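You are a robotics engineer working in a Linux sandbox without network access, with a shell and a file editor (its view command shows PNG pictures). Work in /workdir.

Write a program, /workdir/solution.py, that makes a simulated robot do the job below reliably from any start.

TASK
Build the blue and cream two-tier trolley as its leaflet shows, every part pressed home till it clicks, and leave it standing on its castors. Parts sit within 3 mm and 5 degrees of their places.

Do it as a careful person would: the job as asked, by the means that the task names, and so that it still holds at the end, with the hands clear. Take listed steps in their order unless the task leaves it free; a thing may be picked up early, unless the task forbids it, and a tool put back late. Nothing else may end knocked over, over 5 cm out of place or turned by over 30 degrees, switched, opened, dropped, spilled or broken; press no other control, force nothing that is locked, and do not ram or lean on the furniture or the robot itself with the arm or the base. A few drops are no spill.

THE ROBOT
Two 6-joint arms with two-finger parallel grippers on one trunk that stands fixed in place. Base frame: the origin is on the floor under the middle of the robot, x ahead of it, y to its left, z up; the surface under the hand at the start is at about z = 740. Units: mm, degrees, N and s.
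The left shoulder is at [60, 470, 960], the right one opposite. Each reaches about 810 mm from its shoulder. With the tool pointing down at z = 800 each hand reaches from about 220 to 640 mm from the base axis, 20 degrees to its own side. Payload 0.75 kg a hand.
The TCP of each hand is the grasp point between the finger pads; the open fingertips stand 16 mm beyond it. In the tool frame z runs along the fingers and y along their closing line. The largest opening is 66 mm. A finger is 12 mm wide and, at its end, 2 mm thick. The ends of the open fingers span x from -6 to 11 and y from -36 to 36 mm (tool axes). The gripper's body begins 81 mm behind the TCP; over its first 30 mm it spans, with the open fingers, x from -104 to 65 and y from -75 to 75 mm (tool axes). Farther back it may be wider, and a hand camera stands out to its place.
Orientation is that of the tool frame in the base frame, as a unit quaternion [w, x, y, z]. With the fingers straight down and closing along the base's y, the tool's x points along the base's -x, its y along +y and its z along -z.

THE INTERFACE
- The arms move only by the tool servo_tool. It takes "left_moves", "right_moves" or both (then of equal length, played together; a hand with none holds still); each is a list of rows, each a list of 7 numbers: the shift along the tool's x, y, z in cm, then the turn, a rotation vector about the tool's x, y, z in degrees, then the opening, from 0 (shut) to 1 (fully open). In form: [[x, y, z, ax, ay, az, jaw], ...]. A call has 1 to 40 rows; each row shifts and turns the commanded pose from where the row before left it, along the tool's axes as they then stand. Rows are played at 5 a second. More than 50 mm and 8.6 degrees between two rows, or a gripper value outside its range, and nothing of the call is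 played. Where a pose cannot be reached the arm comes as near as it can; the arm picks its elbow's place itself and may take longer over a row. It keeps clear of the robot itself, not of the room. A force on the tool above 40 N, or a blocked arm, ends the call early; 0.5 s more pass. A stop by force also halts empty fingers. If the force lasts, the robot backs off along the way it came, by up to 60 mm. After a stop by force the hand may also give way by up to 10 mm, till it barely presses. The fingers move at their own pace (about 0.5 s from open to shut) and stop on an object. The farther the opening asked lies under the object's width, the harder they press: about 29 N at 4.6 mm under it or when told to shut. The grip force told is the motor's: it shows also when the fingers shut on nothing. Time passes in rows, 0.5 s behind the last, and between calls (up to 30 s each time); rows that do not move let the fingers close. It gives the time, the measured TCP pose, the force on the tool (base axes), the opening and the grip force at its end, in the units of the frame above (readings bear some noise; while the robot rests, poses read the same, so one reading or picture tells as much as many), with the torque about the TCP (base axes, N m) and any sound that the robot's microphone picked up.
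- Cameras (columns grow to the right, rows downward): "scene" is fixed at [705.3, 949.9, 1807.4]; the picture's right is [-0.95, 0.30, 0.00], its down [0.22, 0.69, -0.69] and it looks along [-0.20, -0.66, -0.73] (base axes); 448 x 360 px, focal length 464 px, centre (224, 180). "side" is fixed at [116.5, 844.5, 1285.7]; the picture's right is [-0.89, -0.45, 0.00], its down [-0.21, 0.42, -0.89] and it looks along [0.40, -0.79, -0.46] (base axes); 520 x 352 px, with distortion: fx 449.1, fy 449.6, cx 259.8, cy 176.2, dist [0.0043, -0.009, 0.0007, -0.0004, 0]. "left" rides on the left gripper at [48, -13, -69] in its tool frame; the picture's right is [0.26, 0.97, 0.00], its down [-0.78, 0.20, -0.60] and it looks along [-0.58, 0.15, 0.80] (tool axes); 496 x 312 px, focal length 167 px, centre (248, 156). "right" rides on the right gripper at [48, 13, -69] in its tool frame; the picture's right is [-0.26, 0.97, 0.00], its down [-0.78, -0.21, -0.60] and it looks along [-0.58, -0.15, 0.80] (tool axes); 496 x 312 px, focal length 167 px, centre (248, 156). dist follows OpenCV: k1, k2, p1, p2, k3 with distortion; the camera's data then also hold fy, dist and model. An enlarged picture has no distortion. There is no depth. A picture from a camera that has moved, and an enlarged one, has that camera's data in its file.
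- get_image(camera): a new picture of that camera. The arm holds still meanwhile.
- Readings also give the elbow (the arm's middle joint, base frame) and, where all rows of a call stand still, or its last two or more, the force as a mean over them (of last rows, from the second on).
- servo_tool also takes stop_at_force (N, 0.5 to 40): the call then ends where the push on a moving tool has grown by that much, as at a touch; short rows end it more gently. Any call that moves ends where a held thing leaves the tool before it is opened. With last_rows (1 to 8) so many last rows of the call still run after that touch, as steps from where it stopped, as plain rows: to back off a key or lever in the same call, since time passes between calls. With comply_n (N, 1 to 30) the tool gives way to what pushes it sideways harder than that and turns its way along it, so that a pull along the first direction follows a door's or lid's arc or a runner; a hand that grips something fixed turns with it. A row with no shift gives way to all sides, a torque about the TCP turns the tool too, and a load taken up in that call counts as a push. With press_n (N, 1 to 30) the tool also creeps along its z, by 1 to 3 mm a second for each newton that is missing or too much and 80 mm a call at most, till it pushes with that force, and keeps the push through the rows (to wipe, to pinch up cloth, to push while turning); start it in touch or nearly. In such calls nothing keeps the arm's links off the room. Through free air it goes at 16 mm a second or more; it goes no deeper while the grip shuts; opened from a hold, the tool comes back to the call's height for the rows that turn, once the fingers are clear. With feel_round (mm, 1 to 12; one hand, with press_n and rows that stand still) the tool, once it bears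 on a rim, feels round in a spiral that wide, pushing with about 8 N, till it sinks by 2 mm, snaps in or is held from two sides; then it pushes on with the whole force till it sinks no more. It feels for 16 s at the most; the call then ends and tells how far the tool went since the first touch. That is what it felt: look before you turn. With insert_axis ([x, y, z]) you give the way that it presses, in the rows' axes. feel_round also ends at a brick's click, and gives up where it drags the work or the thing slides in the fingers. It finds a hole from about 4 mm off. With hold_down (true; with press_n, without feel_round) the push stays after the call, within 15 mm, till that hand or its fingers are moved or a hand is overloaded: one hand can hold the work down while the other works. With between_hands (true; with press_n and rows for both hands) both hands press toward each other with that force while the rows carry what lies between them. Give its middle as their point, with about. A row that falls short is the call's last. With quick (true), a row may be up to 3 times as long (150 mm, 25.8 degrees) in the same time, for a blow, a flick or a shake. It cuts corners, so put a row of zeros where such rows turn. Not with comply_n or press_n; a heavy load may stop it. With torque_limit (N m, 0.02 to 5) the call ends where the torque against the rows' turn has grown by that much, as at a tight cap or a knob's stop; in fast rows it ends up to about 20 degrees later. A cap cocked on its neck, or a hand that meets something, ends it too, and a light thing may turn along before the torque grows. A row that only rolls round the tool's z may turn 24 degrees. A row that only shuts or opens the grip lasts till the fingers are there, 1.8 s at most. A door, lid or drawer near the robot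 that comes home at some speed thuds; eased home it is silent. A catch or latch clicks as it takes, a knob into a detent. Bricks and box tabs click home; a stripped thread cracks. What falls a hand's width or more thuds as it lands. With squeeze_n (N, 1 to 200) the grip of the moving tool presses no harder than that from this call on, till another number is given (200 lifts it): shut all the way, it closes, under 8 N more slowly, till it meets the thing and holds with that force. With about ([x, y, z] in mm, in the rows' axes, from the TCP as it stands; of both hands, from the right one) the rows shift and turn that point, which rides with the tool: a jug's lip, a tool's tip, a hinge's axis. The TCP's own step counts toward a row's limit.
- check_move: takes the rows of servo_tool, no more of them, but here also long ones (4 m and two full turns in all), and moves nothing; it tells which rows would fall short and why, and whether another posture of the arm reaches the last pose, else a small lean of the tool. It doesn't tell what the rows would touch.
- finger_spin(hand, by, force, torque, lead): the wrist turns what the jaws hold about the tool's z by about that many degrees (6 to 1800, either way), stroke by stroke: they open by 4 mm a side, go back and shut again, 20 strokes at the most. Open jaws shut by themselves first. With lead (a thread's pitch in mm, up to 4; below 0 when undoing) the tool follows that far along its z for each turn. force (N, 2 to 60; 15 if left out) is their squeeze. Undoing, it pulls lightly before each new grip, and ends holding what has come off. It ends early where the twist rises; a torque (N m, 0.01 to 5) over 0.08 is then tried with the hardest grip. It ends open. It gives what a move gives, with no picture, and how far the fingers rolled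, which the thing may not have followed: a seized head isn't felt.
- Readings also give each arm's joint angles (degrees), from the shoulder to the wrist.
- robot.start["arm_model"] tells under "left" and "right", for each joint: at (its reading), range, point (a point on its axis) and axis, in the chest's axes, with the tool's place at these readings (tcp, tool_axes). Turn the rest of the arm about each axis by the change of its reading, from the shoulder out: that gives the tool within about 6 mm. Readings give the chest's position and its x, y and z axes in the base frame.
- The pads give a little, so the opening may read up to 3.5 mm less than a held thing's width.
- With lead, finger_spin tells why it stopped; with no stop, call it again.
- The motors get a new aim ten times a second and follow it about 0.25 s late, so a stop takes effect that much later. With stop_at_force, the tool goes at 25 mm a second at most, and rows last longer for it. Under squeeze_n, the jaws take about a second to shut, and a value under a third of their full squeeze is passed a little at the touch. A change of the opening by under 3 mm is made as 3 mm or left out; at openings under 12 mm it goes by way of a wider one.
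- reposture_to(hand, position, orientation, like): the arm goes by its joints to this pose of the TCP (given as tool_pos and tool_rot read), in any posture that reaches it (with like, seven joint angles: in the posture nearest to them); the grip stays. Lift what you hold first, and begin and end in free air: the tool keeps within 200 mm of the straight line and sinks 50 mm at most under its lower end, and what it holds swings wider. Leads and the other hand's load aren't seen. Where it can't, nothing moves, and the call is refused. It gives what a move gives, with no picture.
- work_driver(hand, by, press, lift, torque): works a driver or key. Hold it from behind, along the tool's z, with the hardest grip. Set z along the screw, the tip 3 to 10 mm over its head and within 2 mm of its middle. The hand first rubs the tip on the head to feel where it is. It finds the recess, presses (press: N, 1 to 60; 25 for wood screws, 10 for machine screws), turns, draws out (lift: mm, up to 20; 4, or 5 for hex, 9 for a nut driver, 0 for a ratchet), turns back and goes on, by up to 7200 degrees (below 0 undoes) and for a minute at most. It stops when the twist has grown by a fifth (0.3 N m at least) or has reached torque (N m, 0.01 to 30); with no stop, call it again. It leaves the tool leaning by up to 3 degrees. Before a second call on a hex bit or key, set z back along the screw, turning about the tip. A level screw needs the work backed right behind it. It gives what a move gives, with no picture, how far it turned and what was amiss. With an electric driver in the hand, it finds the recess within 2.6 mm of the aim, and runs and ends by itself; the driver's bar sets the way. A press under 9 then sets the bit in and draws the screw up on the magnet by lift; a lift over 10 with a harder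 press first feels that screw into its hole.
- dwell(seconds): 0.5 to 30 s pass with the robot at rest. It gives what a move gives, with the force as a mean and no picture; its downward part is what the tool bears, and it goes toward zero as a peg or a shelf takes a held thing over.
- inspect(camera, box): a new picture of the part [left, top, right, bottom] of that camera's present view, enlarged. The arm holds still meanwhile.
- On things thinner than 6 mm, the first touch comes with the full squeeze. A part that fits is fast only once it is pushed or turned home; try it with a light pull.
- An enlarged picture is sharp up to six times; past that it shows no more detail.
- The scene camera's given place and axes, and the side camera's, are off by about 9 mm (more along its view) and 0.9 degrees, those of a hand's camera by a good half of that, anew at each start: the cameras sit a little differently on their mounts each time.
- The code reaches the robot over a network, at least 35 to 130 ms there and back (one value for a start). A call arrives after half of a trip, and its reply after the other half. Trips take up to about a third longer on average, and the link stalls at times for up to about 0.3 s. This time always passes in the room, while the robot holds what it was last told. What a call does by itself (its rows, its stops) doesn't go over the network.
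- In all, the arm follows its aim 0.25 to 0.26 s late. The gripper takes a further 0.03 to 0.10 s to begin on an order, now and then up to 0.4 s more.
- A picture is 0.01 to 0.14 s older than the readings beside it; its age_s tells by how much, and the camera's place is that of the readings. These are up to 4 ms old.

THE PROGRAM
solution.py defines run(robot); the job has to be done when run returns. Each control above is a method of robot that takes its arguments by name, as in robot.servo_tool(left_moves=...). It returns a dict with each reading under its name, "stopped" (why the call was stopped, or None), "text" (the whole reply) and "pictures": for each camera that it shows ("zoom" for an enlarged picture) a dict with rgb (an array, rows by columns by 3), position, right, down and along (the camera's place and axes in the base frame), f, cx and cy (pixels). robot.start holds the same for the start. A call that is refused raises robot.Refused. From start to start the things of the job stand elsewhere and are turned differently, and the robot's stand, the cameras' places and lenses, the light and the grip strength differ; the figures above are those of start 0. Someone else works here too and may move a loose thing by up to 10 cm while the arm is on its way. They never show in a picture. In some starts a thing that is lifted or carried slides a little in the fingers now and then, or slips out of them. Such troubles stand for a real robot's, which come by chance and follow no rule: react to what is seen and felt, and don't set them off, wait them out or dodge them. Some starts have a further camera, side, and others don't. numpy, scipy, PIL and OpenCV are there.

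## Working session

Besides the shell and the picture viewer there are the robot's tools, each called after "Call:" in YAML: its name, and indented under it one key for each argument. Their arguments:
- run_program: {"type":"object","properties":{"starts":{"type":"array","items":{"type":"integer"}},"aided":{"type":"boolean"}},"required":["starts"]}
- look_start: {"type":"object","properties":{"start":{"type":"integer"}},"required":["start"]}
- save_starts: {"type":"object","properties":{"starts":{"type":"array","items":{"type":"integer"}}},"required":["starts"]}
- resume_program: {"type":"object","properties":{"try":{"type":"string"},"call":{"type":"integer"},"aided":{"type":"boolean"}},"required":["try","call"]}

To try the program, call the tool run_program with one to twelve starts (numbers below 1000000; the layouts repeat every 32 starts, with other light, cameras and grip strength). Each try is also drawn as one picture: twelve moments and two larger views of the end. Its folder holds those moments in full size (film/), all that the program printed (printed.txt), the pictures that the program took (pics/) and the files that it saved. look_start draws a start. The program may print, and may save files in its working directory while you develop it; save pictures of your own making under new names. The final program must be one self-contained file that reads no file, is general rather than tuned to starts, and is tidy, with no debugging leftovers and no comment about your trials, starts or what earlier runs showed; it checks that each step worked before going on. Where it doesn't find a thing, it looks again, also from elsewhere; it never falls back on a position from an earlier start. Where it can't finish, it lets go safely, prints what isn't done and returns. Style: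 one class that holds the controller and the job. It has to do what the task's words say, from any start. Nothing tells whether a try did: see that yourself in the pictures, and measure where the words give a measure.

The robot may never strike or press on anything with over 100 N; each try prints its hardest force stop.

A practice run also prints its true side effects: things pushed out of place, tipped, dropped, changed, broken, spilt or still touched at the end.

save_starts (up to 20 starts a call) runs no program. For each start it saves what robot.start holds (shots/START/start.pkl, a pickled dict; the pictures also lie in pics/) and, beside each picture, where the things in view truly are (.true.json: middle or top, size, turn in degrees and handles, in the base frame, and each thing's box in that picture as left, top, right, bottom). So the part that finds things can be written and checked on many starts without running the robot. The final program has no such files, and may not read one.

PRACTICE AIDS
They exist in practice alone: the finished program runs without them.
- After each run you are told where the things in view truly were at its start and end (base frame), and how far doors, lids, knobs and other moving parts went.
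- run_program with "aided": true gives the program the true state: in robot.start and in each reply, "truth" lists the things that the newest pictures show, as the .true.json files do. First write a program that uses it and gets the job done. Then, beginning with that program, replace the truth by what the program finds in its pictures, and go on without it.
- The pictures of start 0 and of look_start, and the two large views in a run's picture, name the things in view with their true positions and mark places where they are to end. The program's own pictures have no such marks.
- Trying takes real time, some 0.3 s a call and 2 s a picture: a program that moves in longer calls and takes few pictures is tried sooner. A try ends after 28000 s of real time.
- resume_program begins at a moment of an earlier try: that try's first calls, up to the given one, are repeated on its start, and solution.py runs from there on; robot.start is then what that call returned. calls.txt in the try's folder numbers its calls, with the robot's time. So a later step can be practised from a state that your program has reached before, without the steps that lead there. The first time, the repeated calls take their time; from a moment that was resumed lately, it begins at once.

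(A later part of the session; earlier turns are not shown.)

Call:
run_program:
  starts: [174,143,144,145,146,147,148,149]

```text
start 174: the program ran to its end; ended at 2157 s after 1462 calls; force stops 0; side effects: none; picture: runs/068_start174/film.png
truly, at the start (base frame, mm): blue trolley tray middle [500.0, -40.0, 757.0], turned -90.0 degrees; blue castor middle [412.0, 168.0, 749.0], turned 172.0 degrees; blue castor middle [422.0, 372.0, 749.0], turned 156.0 degrees; blue castor middle [390.0, 280.0, 749.0], turned -86.0 degrees; blue castor middle [290.0, 287.0, 749.0], turned 112.0 degrees; cream tube middle [587.0, 332.0, 762.0], turned -122.0 degrees; cream tube middle [564.0, 294.0, 762.0], turned -122.0 degrees; cream tube middle [540.0, 256.0, 762.0], turned -122.0 degrees; cream tube middle [516.0, 218.0, 762.0], turned -122.0 degrees; cream trolley tray middle [475.0, -372.0, 757.0], turned -84.0 degrees; blue end cap middle [371.0, 25.0, 749.0], turned 90.0 degrees; blue end cap middle [384.0, -60.0, 749.0], turned 179.0 degrees; blue end cap middle [307.0, -248.0, 749.0], turned 90.0 degrees; blue end cap middle [301.0, -350.0, 749.0], turned 41.0 degrees; cap strip middle [320.0, -80.0, 747.0], turned -90.0 degrees; fourth blue castor wheel middle [301.0, 261.0, 756.0], turned to 4.7 degrees (shut 0.0, open 360.0)
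truly, at the end (base frame, mm): blue trolley tray middle [441.0, -39.0, 792.0], turned -93.0 degrees; blue castor middle [526.0, 98.0, 781.0], turned -166.0 degrees; blue castor middle [514.0, -182.0, 781.0], turned 177.0 degrees; blue castor middle [367.0, 105.0, 781.0], turned -152.0 degrees; blue castor middle [355.0, -175.0, 781.0], turned 118.0 degrees; cream tube middle [367.0, 105.0, 883.0], turned -35.0 degrees; cream tube middle [526.0, 98.0, 883.0], turned 6.0 degrees; cream tube middle [514.0, -182.0, 883.0], turned -148.0 degrees; cream tube middle [355.0, -175.0, 883.0], turned 7.0 degrees; cream trolley tray middle [440.0, -39.0, 974.0], turned 87.0 degrees; blue end cap middle [367.0, 105.0, 993.0], turned 34.0 degrees; blue end cap middle [526.0, 98.0, 993.0], turned 45.0 degrees; blue end cap middle [355.0, -175.0, 993.0], turned -55.0 degrees; blue end cap middle [514.0, -182.0, 993.0], turned -62.0 degrees; castor block middle [345.0, 270.0, 751.0], turned -90.0 degrees; fourth blue castor swivel middle [361.0, -174.0, 759.0], turned to -69.5 degrees (shut 0.0, open 360.0)
truly, parts that move: fourth blue castor wheel turns from 0 (shut) to 360 (open) degrees: 4.7 at the start, -200.4 to 4.9 on the way, -200.2 at the end; first blue castor swivel turns from 0 (shut) to 360 (open) degrees: 0 at the start, -35.9 to 19.6 on the way, -0.8 at the end; third blue castor wheel turns from 0 (shut) to 360 (open) degrees: -1.9 at the start, -296.7 to -0.4 on the way, -296.7 at the end; first blue castor wheel turns from 0 (shut) to 360 (open) degrees: -3.5 at the start, -123.6 to -3.5 on the way, -84.4 at the end; fourth blue castor swivel turns from 0 (shut) to 360 (open) degrees: -0.2 at the start, -105.3 to 1 on the way, -69.5 at the end; third blue castor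 swivel turns from 0 (shut) to 360 (open) degrees: 0.3 at the start, 0.3 to 65.1 on the way, 58.4 at the end; second blue castor swivel turns from 0 (shut) to 360 (open) degrees: 0.3 at the start, -17.5 to 4.6 on the way, -4 at the end; second blue castor wheel turns from 0 (shut) to 360 (open) degrees: -1.9 at the start, -83.3 to -1.5 on the way, -65.9 at the end
Trouble: the load slipped out of the left hand.
Trouble: the tube isn't where it was in the fingers.
The trolley is built.

start 143: the program ran to its end; ended at 1732 s after 1227 calls; force stops 0; side effects: none; picture: runs/068_start143/film.png
truly, at the start (base frame, mm): blue trolley tray middle [500.0, 10.0, 757.0], turned -90.0 degrees; blue castor middle [334.0, 109.0, 749.0], turned -169.0 degrees; blue castor middle [409.0, 203.0, 752.0], turned 125.0 degrees; blue castor middle [325.0, 465.0, 749.0], turned 161.0 degrees; blue castor middle [439.0, 283.0, 749.0], turned -132.0 degrees; cream tube middle [534.0, 399.0, 762.0], turned -67.0 degrees; cream tube middle [551.0, 357.0, 762.0], turned -67.0 degrees; cream tube middle [568.0, 316.0, 762.0], turned -67.0 degrees; cream tube middle [586.0, 274.0, 762.0], turned -67.0 degrees; cream trolley tray middle [465.0, -398.0, 757.0], turned 80.0 degrees; blue end cap middle [285.0, 306.0, 749.0], turned 145.0 degrees; blue end cap middle [510.0, -198.0, 749.0], turned -94.0 degrees; blue end cap middle [332.0, 165.0, 749.0], turned 56.0 degrees; blue end cap middle [265.0, -99.0, 749.0], turned 49.0 degrees; castor block middle [345.0, 320.0, 751.0], turned -90.0 degrees; second blue castor swivel middle [395.0, 185.0, 752.0], turned to -1.2 degrees (shut 0.0, open 360.0)
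truly, at the end (base frame, mm): blue trolley tray middle [440.0, 29.0, 792.0], turned -90.0 degrees; blue castor middle [518.0, 169.0, 781.0], turned -180.0 degrees; blue castor middle [361.0, -112.0, 781.0], turned 5.0 degrees; cream tube middle [359.0, 168.0, 883.0], turned -176.0 degrees; cream tube middle [518.0, 169.0, 883.0], turned 40.0 degrees; cream tube middle [361.0, -112.0, 883.0], turned 168.0 degrees; cream tube middle [520.0, -111.0, 883.0], turned -140.0 degrees; cream trolley tray middle [440.0, 29.0, 974.0], turned -90.0 degrees; blue end cap middle [519.0, 169.0, 993.0], turned 64.0 degrees; blue end cap middle [520.0, -111.0, 993.0], turned -139.0 degrees; blue end cap middle [360.0, 168.0, 993.0], turned 40.0 degrees; blue end cap middle [361.0, -112.0, 993.0], turned 119.0 degrees; castor block middle [345.0, 320.0, 751.0], turned -90.0 degrees; second blue castor swivel middle [364.0, 163.0, 760.0], turned to 126.6 degrees (shut 0.0, open 360.0); second blue castor wheel middle [365.0, 162.0, 753.0], turned to -205.2 degrees (shut 0.0, open 360.0); tube rest middle [558.0, 339.0, 751.0], turned -66.0 degrees
truly, parts that move: second blue castor swivel turns from 0 (shut) to 360 (open) degrees: -1.2 at the start, -72.8 to 129.9 on the way, 126.6 at the end; first blue castor swivel turns from 0 (shut) to 360 (open) degrees: 0 at the start, -8.2 to 65.6 on the way, 58.8 at the end; first blue castor wheel turns from 0 (shut) to 360 (open) degrees: -3.5 at the start, -161 to -3.5 on the way, -161 at the end; second blue castor wheel turns from 0 (shut) to 360 (open) degrees: 10.5 at the start, -205.9 to 13.8 on the way, -205.2 at the end; fourth blue castor swivel turns from 0 (shut) to 360 (open) degrees: 0.3 at the start, -190.3 to 0.3 on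 the way, -178 at the end; fourth blue castor wheel turns from 0 (shut) to 360 (open) degrees: -2.8 at the start, -237.5 to -2.4 on the way, -237.5 at the end; third blue castor wheel turns from 0 (shut) to 360 (open) degrees: -8.9 at the start, -90.1 to -1.6 on the way, -84.8 at the end; third blue castor swivel turns from 0 (shut) to 360 (open) degrees: 1.2 at the start, -30.2 to 1.6 on the way, -30.2 at the end
The trolley is built.

start 144: the program ran to its end; ended at 1753 s after 1271 calls; force stops 0; side effects: none; picture: runs/068_start144/film.png
truly, at the start (base frame, mm): blue trolley tray middle [500.0, 60.0, 757.0], turned -90.0 degrees; blue castor middle [320.0, 159.0, 749.0], turned -39.0 degrees; blue castor middle [508.0, 252.0, 752.0], turned 138.0 degrees; blue castor middle [622.0, 275.0, 749.0], turned -70.0 degrees; blue castor middle [424.0, 243.0, 749.0], turned 46.0 degrees; cream tube middle [513.0, 482.0, 762.0], turned -80.0 degrees; cream tube middle [520.0, 438.0, 762.0], turned -80.0 degrees; cream tube middle [528.0, 393.0, 762.0], turned -80.0 degrees; cream tube middle [536.0, 349.0, 762.0], turned -80.0 degrees; cream trolley tray middle [419.0, -331.0, 757.0], turned 2.0 degrees; blue end cap middle [380.0, 138.0, 749.0], turned 90.0 degrees; blue end cap middle [277.0, 287.0, 749.0], turned 177.0 degrees; blue end cap middle [552.0, -119.0, 749.0], turned 77.0 degrees; blue end cap middle [338.0, 199.0, 749.0], turned 84.0 degrees; cap strip middle [320.0, 20.0, 747.0], turned -90.0 degrees; first blue castor wheel middle [298.0, 177.0, 756.0], turned to -3.5 degrees (shut 0.0, open 360.0)
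truly, at the end (base frame, mm): blue trolley tray middle [442.0, -7.0, 792.0], turned -88.0 degrees; blue castor middle [515.0, 137.0, 781.0], turned -167.0 degrees; blue castor middle [368.0, -150.0, 781.0], turned 167.0 degrees; cream tube middle [357.0, 130.0, 883.0], turned 168.0 degrees; cream tube middle [515.0, 137.0, 883.0], turned -162.0 degrees; cream tube middle [368.0, -150.0, 883.0], turned 46.0 degrees; cream tube middle [527.0, -143.0, 883.0], turned -48.0 degrees; cream trolley tray middle [442.0, -7.0, 974.0], turned -88.0 degrees; blue end cap middle [527.0, -143.0, 993.0], turned -144.0 degrees; blue end cap middle [515.0, 137.0, 993.0], turned 119.0 degrees; blue end cap middle [368.0, -150.0, 993.0], turned 127.0 degrees; blue end cap middle [357.0, 130.0, 993.0], turned -102.0 degrees; castor block middle [345.0, 370.0, 751.0], turned -90.0 degrees; tube rest middle [525.0, 415.0, 751.0], turned -80.0 degrees; third blue castor swivel middle [375.0, -148.0, 760.0], turned to -28.2 degrees (shut 0.0, open 360.0); third blue castor wheel middle [376.0, -148.0, 753.0], turned to -221.5 degrees (shut 0.0, open 360.0)
truly, parts that move: first blue castor wheel turns from 0 (shut) to 360 (open) degrees: -3.5 at the start, -178.9 to -3.5 on the way, -176 at the end; first blue castor swivel turns from 0 (shut) to 360 (open) degrees: 0 at the start, 0 to 23.8 on the way, 15.6 at the end; fourth blue castor wheel turns from 0 (shut) to 360 (open) degrees: -2.8 at the start, -88.1 to -2.8 on the way, -87.2 at the end; fourth blue castor swivel turns from 0 (shut) to 360 (open) degrees: 0.3 at the start, -10 to 9.1 on the way, 0.6 at the end; second blue castor wheel turns from 0 (shut) to 360 (open) degrees: 11.2 at the start, -63.6 to 539 on the way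, 517.1 at the end; second blue castor swivel turns from 0 (shut) to 360 (open) degrees: -1.1 at the start, -78.2 to 69.2 on the way, 69.2 at the end; third blue castor wheel turns from 0 (shut) to 360 (open) degrees: -1.9 at the start, -222.5 to 6.3 on the way, -221.5 at the end; third blue castor swivel turns from 0 (shut) to 360 (open) degrees: 0.3 at the start, -46.6 to 0.4 on the way, -28.2 at the end
The trolley is built.

start 145: the program ran to its end; ended at 2089 s after 1417 calls; force stops 0; side effects: none; picture: runs/068_start145/film.png
truly, at the start (base frame, mm): blue trolley tray middle [550.0, 60.0, 757.0], turned -90.0 degrees; blue castor middle [351.0, 521.0, 749.0], turned -162.0 degrees; blue castor middle [668.0, 475.0, 749.0], turned 40.0 degrees; blue castor middle [398.0, 218.0, 752.0], turned -122.0 degrees; blue castor middle [418.0, 517.0, 749.0], turned -121.0 degrees; cream tube middle [545.0, 435.0, 762.0], turned -84.0 degrees; cream tube middle [550.0, 391.0, 762.0], turned -83.0 degrees; cream tube middle [556.0, 346.0, 762.0], turned -83.0 degrees; cream tube middle [561.0, 301.0, 762.0], turned -83.0 degrees; cream trolley tray middle [642.0, -313.0, 757.0], turned 66.0 degrees; blue end cap middle [318.0, 271.0, 749.0], turned -116.0 degrees; blue end cap middle [428.0, 126.0, 749.0], turned -44.0 degrees; blue end cap middle [374.0, -148.0, 749.0], turned 157.0 degrees; blue end cap middle [394.0, 132.0, 749.0], turned -82.0 degrees; third blue castor swivel middle [383.0, 235.0, 752.0], turned to 3.8 degrees (shut 0.0, open 360.0); third blue castor wheel middle [379.0, 239.0, 752.0], turned to 26.4 degrees (shut 0.0, open 360.0)
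truly, at the end (base frame, mm): blue trolley tray middle [506.0, 21.0, 792.0], turned -88.0 degrees; blue castor middle [422.0, 159.0, 781.0], turned 150.0 degrees; blue castor middle [431.0, -121.0, 781.0], turned -152.0 degrees; blue castor middle [581.0, 164.0, 781.0], turned -28.0 degrees; blue castor middle [590.0, -116.0, 781.0], turned -178.0 degrees; cream tube middle [422.0, 159.0, 883.0], turned -136.0 degrees; cream tube middle [581.0, 164.0, 883.0], turned -145.0 degrees; cream tube middle [431.0, -121.0, 883.0], turned 92.0 degrees; cream tube middle [590.0, -116.0, 883.0], turned 99.0 degrees; cream trolley tray middle [506.0, 21.0, 974.0], turned 92.0 degrees; blue end cap middle [581.0, 164.0, 993.0], turned 107.0 degrees; blue end cap middle [432.0, -121.0, 993.0], turned -11.0 degrees; blue end cap middle [591.0, -116.0, 993.0], turned -158.0 degrees; blue end cap middle [422.0, 158.0, 993.0], turned 171.0 degrees; castor block middle [395.0, 370.0, 751.0], turned -90.0 degrees; tube rest middle [552.0, 369.0, 751.0], turned -82.0 degrees
truly, parts that move: third blue castor swivel turns from 0 (shut) to 360 (open) degrees: 3.8 at the start, 3.4 to 151.5 on the way, 146.6 at the end; third blue castor wheel turns from 0 (shut) to 360 (open) degrees: 26.4 at the start, -253.3 to 28.1 on the way, -253.1 at the end; first blue castor wheel turns from 0 (shut) to 360 (open) degrees: -3.5 at the start, -112.5 to 383.9 on the way, 3.8 at the end; first blue castor swivel turns from 0 (shut) to 360 (open) degrees: 0 at the start, -3.6 to 414.5 on the way, 369.5 at the end; second blue castor wheel turns from 0 (shut) to 360 (open) degrees: 2.1 at the start, -274.8 to 12 on the way, -187.8 at the end; fourth blue castor swivel turns from 0 (shut) to 360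 (open) degrees: 0.3 at the start, -238.2 to 7.9 on the way, -224.9 at the end; fourth blue castor wheel turns from 0 (shut) to 360 (open) degrees: -2.8 at the start, -131.6 to -2.8 on the way, -120.5 at the end; second blue castor swivel turns from 0 (shut) to 360 (open) degrees: 0 at the start, -48.2 to 37.3 on the way, -3.6 at the end
The trolley is built.

start 146: the program ran to its end; ended at 1841 s after 1302 calls; force stops 0; side effects: none; picture: runs/068_start146/film.png
truly, at the start (base frame, mm): blue trolley tray middle [500.0, 60.0, 757.0], turned -90.0 degrees; blue castor middle [627.0, 411.0, 749.0], turned -84.0 degrees; blue castor middle [337.0, 532.0, 749.0], turned -133.0 degrees; blue castor middle [457.0, 246.0, 749.0], turned -18.0 degrees; blue castor middle [467.0, 507.0, 749.0], turned 45.0 degrees; cream tube middle [496.0, 439.0, 762.0], turned -89.0 degrees; cream tube middle [497.0, 394.0, 762.0], turned -89.0 degrees; cream tube middle [498.0, 349.0, 762.0], turned -89.0 degrees; cream tube middle [499.0, 304.0, 762.0], turned -89.0 degrees; cream trolley tray middle [412.0, -321.0, 757.0], turned 78.0 degrees; blue end cap middle [374.0, 177.0, 749.0], turned -126.0 degrees; blue end cap middle [382.0, 106.0, 749.0], turned -176.0 degrees; blue end cap middle [309.0, 167.0, 749.0], turned -100.0 degrees; blue end cap middle [377.0, -45.0, 749.0], turned 179.0 degrees; cap strip middle [320.0, 20.0, 747.0], turned -90.0 degrees; third blue castor wheel middle [430.0, 254.0, 756.0], turned to -1.9 degrees (shut 0.0, open 360.0)
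truly, at the end (base frame, mm): blue trolley tray middle [447.0, 46.0, 792.0], turned -89.0 degrees; blue castor middle [371.0, -96.0, 781.0], turned 1.0 degrees; blue castor middle [530.0, -92.0, 781.0], turned -178.0 degrees; blue castor middle [524.0, 188.0, 781.0], turned -179.0 degrees; blue castor middle [365.0, 184.0, 781.0], turned -18.0 degrees; cream tube middle [365.0, 184.0, 883.0], turned -161.0 degrees; cream tube middle [524.0, 188.0, 883.0], turned -162.0 degrees; cream tube middle [371.0, -96.0, 883.0], turned 38.0 degrees; cream tube middle [530.0, -92.0, 883.0], turned -18.0 degrees; cream trolley tray middle [447.0, 46.0, 974.0], turned -89.0 degrees; blue end cap middle [364.0, 184.0, 993.0], turned 42.0 degrees; blue end cap middle [371.0, -96.0, 993.0], turned -56.0 degrees; blue end cap middle [523.0, 188.0, 993.0], turned 35.0 degrees; blue end cap middle [530.0, -92.0, 993.0], turned -53.0 degrees; castor block middle [345.0, 370.0, 751.0], turned -90.0 degrees; tube rest middle [498.0, 369.0, 751.0], turned -88.0 degrees
truly, parts that move: third blue castor wheel turns from 0 (shut) to 360 (open) degrees: -1.9 at the start, -91.2 to 36.7 on the way, -46.8 at the end; third blue castor swivel turns from 0 (shut) to 360 (open) degrees: 0.3 at the start, -16.2 to 7.6 on the way, 7.6 at the end; fourth blue castor wheel turns from 0 (shut) to 360 (open) degrees: -2.8 at the start, -83.5 to 571.1 on the way, 571.1 at the end; fourth blue castor swivel turns from 0 (shut) to 360 (open) degrees: 0.3 at the start, -18.4 to 12.2 on the way, -4.7 at the end; second blue castor wheel turns from 0 (shut) to 360 (open) degrees: -1.9 at the start, -92.8 to -0.9 on the way, -72.9 at the end; second blue castor swivel turns from 0 (shut) to 360 (open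) degrees: 0.3 at the start, -25.3 to 5.6 on the way, -8.4 at the end; first blue castor wheel turns from 0 (shut) to 360 (open) degrees: -3.5 at the start, -3.5 to 516.7 on the way, 502.3 at the end; first blue castor swivel turns from 0 (shut) to 360 (open) degrees: 0 at the start, -10 to 39.5 on the way, 39.5 at the end
The trolley is built.

start 147: the program ran to its end; ended at 1739 s after 1226 calls; force stops 0; side effects: none; picture: runs/068_start147/film.png
truly, at the start (base frame, mm): blue trolley tray middle [550.0, -140.0, 757.0], turned -90.0 degrees; blue castor middle [395.0, -42.0, 749.0], turned -108.0 degrees; blue castor middle [520.0, 63.0, 749.0], turned -127.0 degrees; blue castor middle [331.0, -16.0, 749.0], turned -46.0 degrees; blue castor middle [349.0, 330.0, 749.0], turned -142.0 degrees; cream tube middle [549.0, 276.0, 762.0], turned -70.0 degrees; cream tube middle [564.0, 233.0, 762.0], turned -70.0 degrees; cream tube middle [580.0, 191.0, 762.0], turned -70.0 degrees; cream tube middle [595.0, 149.0, 762.0], turned -70.0 degrees; cream trolley tray middle [595.0, -519.0, 757.0], turned -164.0 degrees; blue end cap middle [424.0, -214.0, 749.0], turned -1.0 degrees; blue end cap middle [432.0, -123.0, 749.0], turned -47.0 degrees; blue end cap middle [377.0, -341.0, 749.0], turned -82.0 degrees; third blue castor wheel middle [311.0, 4.0, 756.0], turned to -1.9 degrees (shut 0.0, open 360.0); third blue castor swivel middle [315.0, -1.0, 755.0], turned to 0.3 degrees (shut 0.0, open 360.0); first blue castor wheel middle [404.0, -15.0, 756.0], turned to -3.5 degrees (shut 0.0, open 360.0)
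truly, at the end (base frame, mm): blue trolley tray middle [491.0, -118.0, 792.0], turned -91.0 degrees; blue castor middle [415.0, 24.0, 781.0], turned 165.0 degrees; blue castor middle [408.0, -256.0, 781.0], turned 137.0 degrees; blue castor middle [574.0, 20.0, 781.0], turned 178.0 degrees; blue castor middle [567.0, -260.0, 781.0], turned -166.0 degrees; cream tube middle [415.0, 24.0, 883.0], turned 118.0 degrees; cream tube middle [574.0, 20.0, 883.0], turned 25.0 degrees; cream tube middle [408.0, -256.0, 883.0], turned 76.0 degrees; cream tube middle [567.0, -260.0, 883.0], turned 167.0 degrees; cream trolley tray middle [491.0, -118.0, 974.0], turned -91.0 degrees; blue end cap middle [408.0, -256.0, 993.0], turned -109.0 degrees; blue end cap middle [415.0, 24.0, 993.0], turned 164.0 degrees; blue end cap middle [567.0, -259.0, 993.0], turned -79.0 degrees; blue end cap middle [574.0, 20.0, 993.0], turned 92.0 degrees; second blue castor swivel middle [414.0, -256.0, 760.0], turned to -41.4 degrees (shut 0.0, open 360.0); second blue castor wheel middle [416.0, -256.0, 753.0], turned to -356.7 degrees (shut 0.0, open 360.0)
truly, parts that move: third blue castor wheel turns from 0 (shut) to 360 (open) degrees: -1.9 at the start, -92.7 to -1.7 on the way, -92.7 at the end; third blue castor swivel turns from 0 (shut) to 360 (open) degrees: 0.3 at the start, -11.8 to 12.2 on the way, 12.2 at the end; first blue castor wheel turns from 0 (shut) to 360 (open) degrees: -3.5 at the start, -352.8 to -3.5 on the way, -352.8 at the end; fourth blue castor wheel turns from 0 (shut) to 360 (open) degrees: -2.8 at the start, -100.8 to -2.8 on the way, -97.2 at the end; fourth blue castor swivel turns from 0 (shut) to 360 (open) degrees: 0.3 at the start, -2.4 to 19.2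 on the way, 14.1 at the end; first blue castor swivel turns from 0 (shut) to 360 (open) degrees: 0 at the start, -17.8 to 6 on the way, 6 at the end; second blue castor swivel turns from 0 (shut) to 360 (open) degrees: 0.3 at the start, -52 to 22.3 on the way, -41.4 at the end; second blue castor wheel turns from 0 (shut) to 360 (open) degrees: -1.9 at the start, -356.7 to -1.9 on the way, -356.7 at the end
The trolley is built.

start 148: the program ran to its end; ended at 2043 s after 1466 calls; force stops 0; side effects: none; picture: runs/068_start148/film.png
truly, at the start (base frame, mm): blue trolley tray middle [550.0, 60.0, 757.0], turned -90.0 degrees; blue castor middle [338.0, 424.0, 749.0], turned -101.0 degrees; blue castor middle [434.0, 74.0, 749.0], turned 60.0 degrees; blue castor middle [408.0, 34.0, 750.0], turned 10.0 degrees; blue castor middle [332.0, 355.0, 749.0], turned 20.0 degrees; cream tube middle [559.0, 446.0, 762.0], turned -103.0 degrees; cream tube middle [549.0, 403.0, 762.0], turned -103.0 degrees; cream tube middle [540.0, 359.0, 762.0], turned -103.0 degrees; cream tube middle [530.0, 315.0, 762.0], turned -103.0 degrees; cream trolley tray middle [562.0, -388.0, 757.0], turned -179.0 degrees; blue end cap middle [376.0, -249.0, 749.0], turned 39.0 degrees; blue end cap middle [379.0, 186.0, 749.0], turned 57.0 degrees; blue end cap middle [357.0, -118.0, 749.0], turned -169.0 degrees; blue end cap middle [332.0, 173.0, 749.0], turned 135.0 degrees; third blue castor wheel middle [387.0, 31.0, 770.0], turned to -2.1 degrees (shut 0.0, open 360.0); third blue castor swivel middle [392.0, 32.0, 766.0], turned to -1.2 degrees (shut 0.0, open 360.0)
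truly, at the end (base frame, mm): blue trolley tray middle [483.0, 8.0, 792.0], turned -88.0 degrees; blue castor middle [399.0, 145.0, 781.0], turned -58.0 degrees; blue castor middle [558.0, 151.0, 781.0], turned 174.0 degrees; blue castor middle [567.0, -129.0, 781.0], turned -178.0 degrees; cream tube middle [399.0, 145.0, 883.0], turned -16.0 degrees; cream tube middle [558.0, 151.0, 883.0], turned -161.0 degrees; cream tube middle [408.0, -135.0, 883.0], turned -50.0 degrees; cream tube middle [567.0, -129.0, 883.0], turned -43.0 degrees; cream trolley tray middle [483.0, 8.0, 974.0], turned -88.0 degrees; blue end cap middle [568.0, -129.0, 993.0], turned -102.0 degrees; blue end cap middle [558.0, 151.0, 993.0], turned 115.0 degrees; blue end cap middle [409.0, -135.0, 993.0], turned 124.0 degrees; blue end cap middle [399.0, 145.0, 993.0], turned -169.0 degrees; castor block middle [395.0, 370.0, 751.0], turned -90.0 degrees; tube rest middle [545.0, 382.0, 751.0], turned -103.0 degrees; first blue castor swivel middle [405.0, 145.0, 760.0], turned to 124.1 degrees (shut 0.0, open 360.0)
truly, parts that move: third blue castor wheel turns from 0 (shut) to 360 (open) degrees: -2.1 at the start, -76.3 to 46.4 on the way, -72.1 at the end; third blue castor swivel turns from 0 (shut) to 360 (open) degrees: -1.2 at the start, -17.2 to 12.5 on the way, 11.8 at the end; second blue castor swivel turns from 0 (shut) to 360 (open) degrees: -0.3 at the start, -88.7 to 1.7 on the way, -80.3 at the end; second blue castor wheel turns from 0 (shut) to 360 (open) degrees: -3.6 at the start, -254.1 to 8 on the way, -253.2 at the end; fourth blue castor swivel turns from 0 (shut) to 360 (open) degrees: 0.3 at the start, -19.6 to 5.1 on the way, 2.5 at the end; fourth blue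 castor wheel turns from 0 (shut) to 360 (open) degrees: -4.3 at the start, -140.8 to -3.9 on the way, -140.8 at the end; first blue castor wheel turns from 0 (shut) to 360 (open) degrees: -3.5 at the start, -251.4 to -3 on the way, -251.4 at the end; first blue castor swivel turns from 0 (shut) to 360 (open) degrees: 0 at the start, -27.9 to 140.9 on the way, 124.1 at the end
Trouble: a cap didn't click.
The trolley is built.

start 149: the program ran to its end; ended at 1846 s after 1360 calls; force stops 0; side effects: none; picture: runs/068_start149/film.png
truly, at the start (base frame, mm): blue trolley tray middle [550.0, -90.0, 757.0], turned -90.0 degrees; blue castor middle [446.0, 118.0, 749.0], turned -76.0 degrees; blue castor middle [458.0, 367.0, 749.0], turned -118.0 degrees; blue castor middle [427.0, -141.0, 749.0], turned 37.0 degrees; blue castor middle [381.0, 84.0, 749.0], turned 4.0 degrees; cream tube middle [548.0, 282.0, 762.0], turned -77.0 degrees; cream tube middle [558.0, 238.0, 762.0], turned -77.0 degrees; cream tube middle [569.0, 195.0, 762.0], turned -77.0 degrees; cream tube middle [579.0, 151.0, 762.0], turned -77.0 degrees; cream trolley tray middle [537.0, -522.0, 757.0], turned -146.0 degrees; blue end cap middle [321.0, 111.0, 749.0], turned -172.0 degrees; blue end cap middle [431.0, 14.0, 749.0], turned 111.0 degrees; blue end cap middle [410.0, -263.0, 749.0], turned 142.0 degrees; blue end cap middle [341.0, 44.0, 749.0], turned 25.0 degrees; fourth blue castor wheel middle [353.0, 82.0, 756.0], turned to -2.8 degrees (shut 0.0, open 360.0); fourth blue castor swivel middle [359.0, 82.0, 755.0], turned to 0.3 degrees (shut 0.0, open 360.0)
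truly, at the end (base frame, mm): blue trolley tray middle [504.0, -76.0, 792.0], turned -93.0 degrees; blue castor middle [418.0, -212.0, 781.0], turned -168.0 degrees; blue castor middle [577.0, -219.0, 781.0], turned -180.0 degrees; blue castor middle [430.0, 68.0, 781.0], turned -31.0 degrees; cream tube middle [430.0, 68.0, 883.0], turned 11.0 degrees; cream tube middle [589.0, 60.0, 883.0], turned 23.0 degrees; cream tube middle [418.0, -212.0, 883.0], turned 128.0 degrees; cream tube middle [577.0, -219.0, 883.0], turned -163.0 degrees; cream trolley tray middle [504.0, -76.0, 974.0], turned -93.0 degrees; blue end cap middle [430.0, 68.0, 993.0], turned -165.0 degrees; blue end cap middle [418.0, -212.0, 993.0], turned -102.0 degrees; blue end cap middle [577.0, -219.0, 993.0], turned -100.0 degrees; blue end cap middle [589.0, 60.0, 993.0], turned 137.0 degrees; castor block middle [395.0, 220.0, 751.0], turned -90.0 degrees; first blue castor swivel middle [424.0, -211.0, 760.0], turned to 6.0 degrees (shut 0.0, open 360.0); first blue castor wheel middle [426.0, -211.0, 753.0], turned to -186.0 degrees (shut 0.0, open 360.0)
truly, parts that move: fourth blue castor wheel turns from 0 (shut) to 360 (open) degrees: -2.8 at the start, -95.9 to 359.5 on the way, 358.1 at the end; fourth blue castor swivel turns from 0 (shut) to 360 (open) degrees: 0.3 at the start, -60.1 to 0.3 on the way, -60.1 at the end; third blue castor wheel turns from 0 (shut) to 360 (open) degrees: -5.3 at the start, -95.4 to -5.3 on the way, -95.4 at the end; third blue castor swivel turns from 0 (shut) to 360 (open) degrees: -0 at the start, -0.8 to 42 on the way, 38.4 at the end; first blue castor swivel turns from 0 (shut) to 360 (open) degrees: 0 at the start, -2.6 to 18.5 on the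 way, 6 at the end; first blue castor wheel turns from 0 (shut) to 360 (open) degrees: -3.5 at the start, -186.5 to -0.1 on the way, -186 at the end; second blue castor wheel turns from 0 (shut) to 360 (open) degrees: -1.9 at the start, -93.5 to -1.2 on the way, -93.5 at the end; second blue castor swivel turns from 0 (shut) to 360 (open) degrees: 0.3 at the start, -15.3 to 8.7 on the way, -9 at the end
The trolley is built.
```

```bash
cd /workdir; grep -B22 "a cap didn't click" runs/068_start148/notes.txt | grep -E "insert|watch|hooked|push|took|TROUBLE" | cut -c1-120; grep -B5 -A2 "TROUBLE" runs/068_start174/notes.txt | cut -c1-130
```

```text
[1159 t1653 v206] watch cap 2 0.68 [ 1.42  0.2  -0.47] [ 0.  -5.1  0. ]
[1163 t1662 v206] hooked [-3.62  1.78 -7.68] 16.5
[1165 t1664 v206] push 9 [0, 0] [-0.93  0.45  1.19] [[-1.3, 0.4, 15.1]]
[1166 t1666 v206] push 13 [0, 0] [-1.4   0.77  0.97] [[5.2, -1.5, 20.9]]
[1167 t1667 v206] push 17 [0, 0] [-0.73  1.19  0.89] [[-7.0, 1.0, 26.4]]
[1170 t1672 v206] insert cap 1 18 30.13 [-11.8   48.46  59.8   90.29 -73.72 107.69]
[1181 t1684 v209] watch cap 2 0.64 [0.2  0.5  0.01] [ 0.  -0.9 -0. ]
[1188 t1698 v209] hooked [-2.43  1.55 -7.19] 16.2
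[1190 t1700 v209] push 9 [0, 0] [-3.1   0.51  1.5 ] [[6.4, -1.4, 15.7]]
[1191 t1701 v209] push 13 [0, 0] [-3.92  1.56  1.06] [[-1.7, -1.1, 20.3]]
[1192 t1702 v209] push 17 [0, 0] [-2.58  2.    1.06] [[-9.0, 1.2, 26.1]]
[1195 t1707 v209] insert cap 1 18 34.36 [-11.58  47.63  62.12  89.11 -74.17 109.44]
[1206 t1720 v212] watch cap 2 0.68 [-2.2 -0.2 -1.4] [-0.   1.2 -0. ]
[1210 t1729 v212] hooked [-2.56  2.64 -9.66] 16.2
[1212 t1731 v212] push 9 [0, 0] [-2.34  1.06 -0.76] [[7.0, -2.2, 14.6]]
[1213 t1732 v212] push 13 [0, 0] [-1.67  1.98 -0.96] [[2.7, -0.6, 19.0]]
[1214 t1733 v212] push 17 [0, 0] [-1.54  1.72 -1.02] [[-4.0, 0.7, 26.5]]
[1217 t1738 v212] TROUBLE a cap didn't click
[226 t320 v52] last look castor 0.86 0.95 84.43 [-22.27  32.98 102.01  -8.51  60.85  67.62]
[233 t332 v52] took wheel [24.2]
[233 t332 v52] lift [84, 60, 57]
[234 t332 v52] STOPPED servo_tool stopped in row 8 (left hand): the held thing left the tool; the commanded pose is now the measur
[234 t332 v52] TEXT ['stopped in row 8 (left hand): the held thing left the tool; the commanded pose is now the measured one']
[234 t334 v52] TROUBLE the load slipped out of the left hand
[242 t346 v53] tray blue 142 [492.71 -40.98 773.64] [-0.  0. -1.] 90.37
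[246 t351 v54] tray cream 128 [ 469.76 -378.74  742.61] [-0.   -0.01  1.  ] -84.11
--
[821 t1218 v150] handed 5.6 [-0.34 -0.01  0.41] [ 0.03 -0.08  0.04]
[826 t1229 v150] insert tube 3 7 8.56 [12.15 54.5  61.73 67.87 78.03 66.02]
[830 t1233 v151] tray blue 131 [458.83 -49.15 777.85] [-0. -0.  1.] 88.16
[833 t1236 v152] slide 0 [ -0. -32.  -0.]
[840 t1246 v154] watch tube 3 0.24 [ 22.87  -0.5  -33.93] [-176.57    0.     34.98]
[840 t1246 v154] TROUBLE the tube isn't where it was in the fingers
[845 t1253 v155] slide 0 [  0. -43.  -0.]
[852 t1261 v157] watch tube 3 0.16 [ 24.44   1.   -41.91] [-179.71   -0.     10.16]
```

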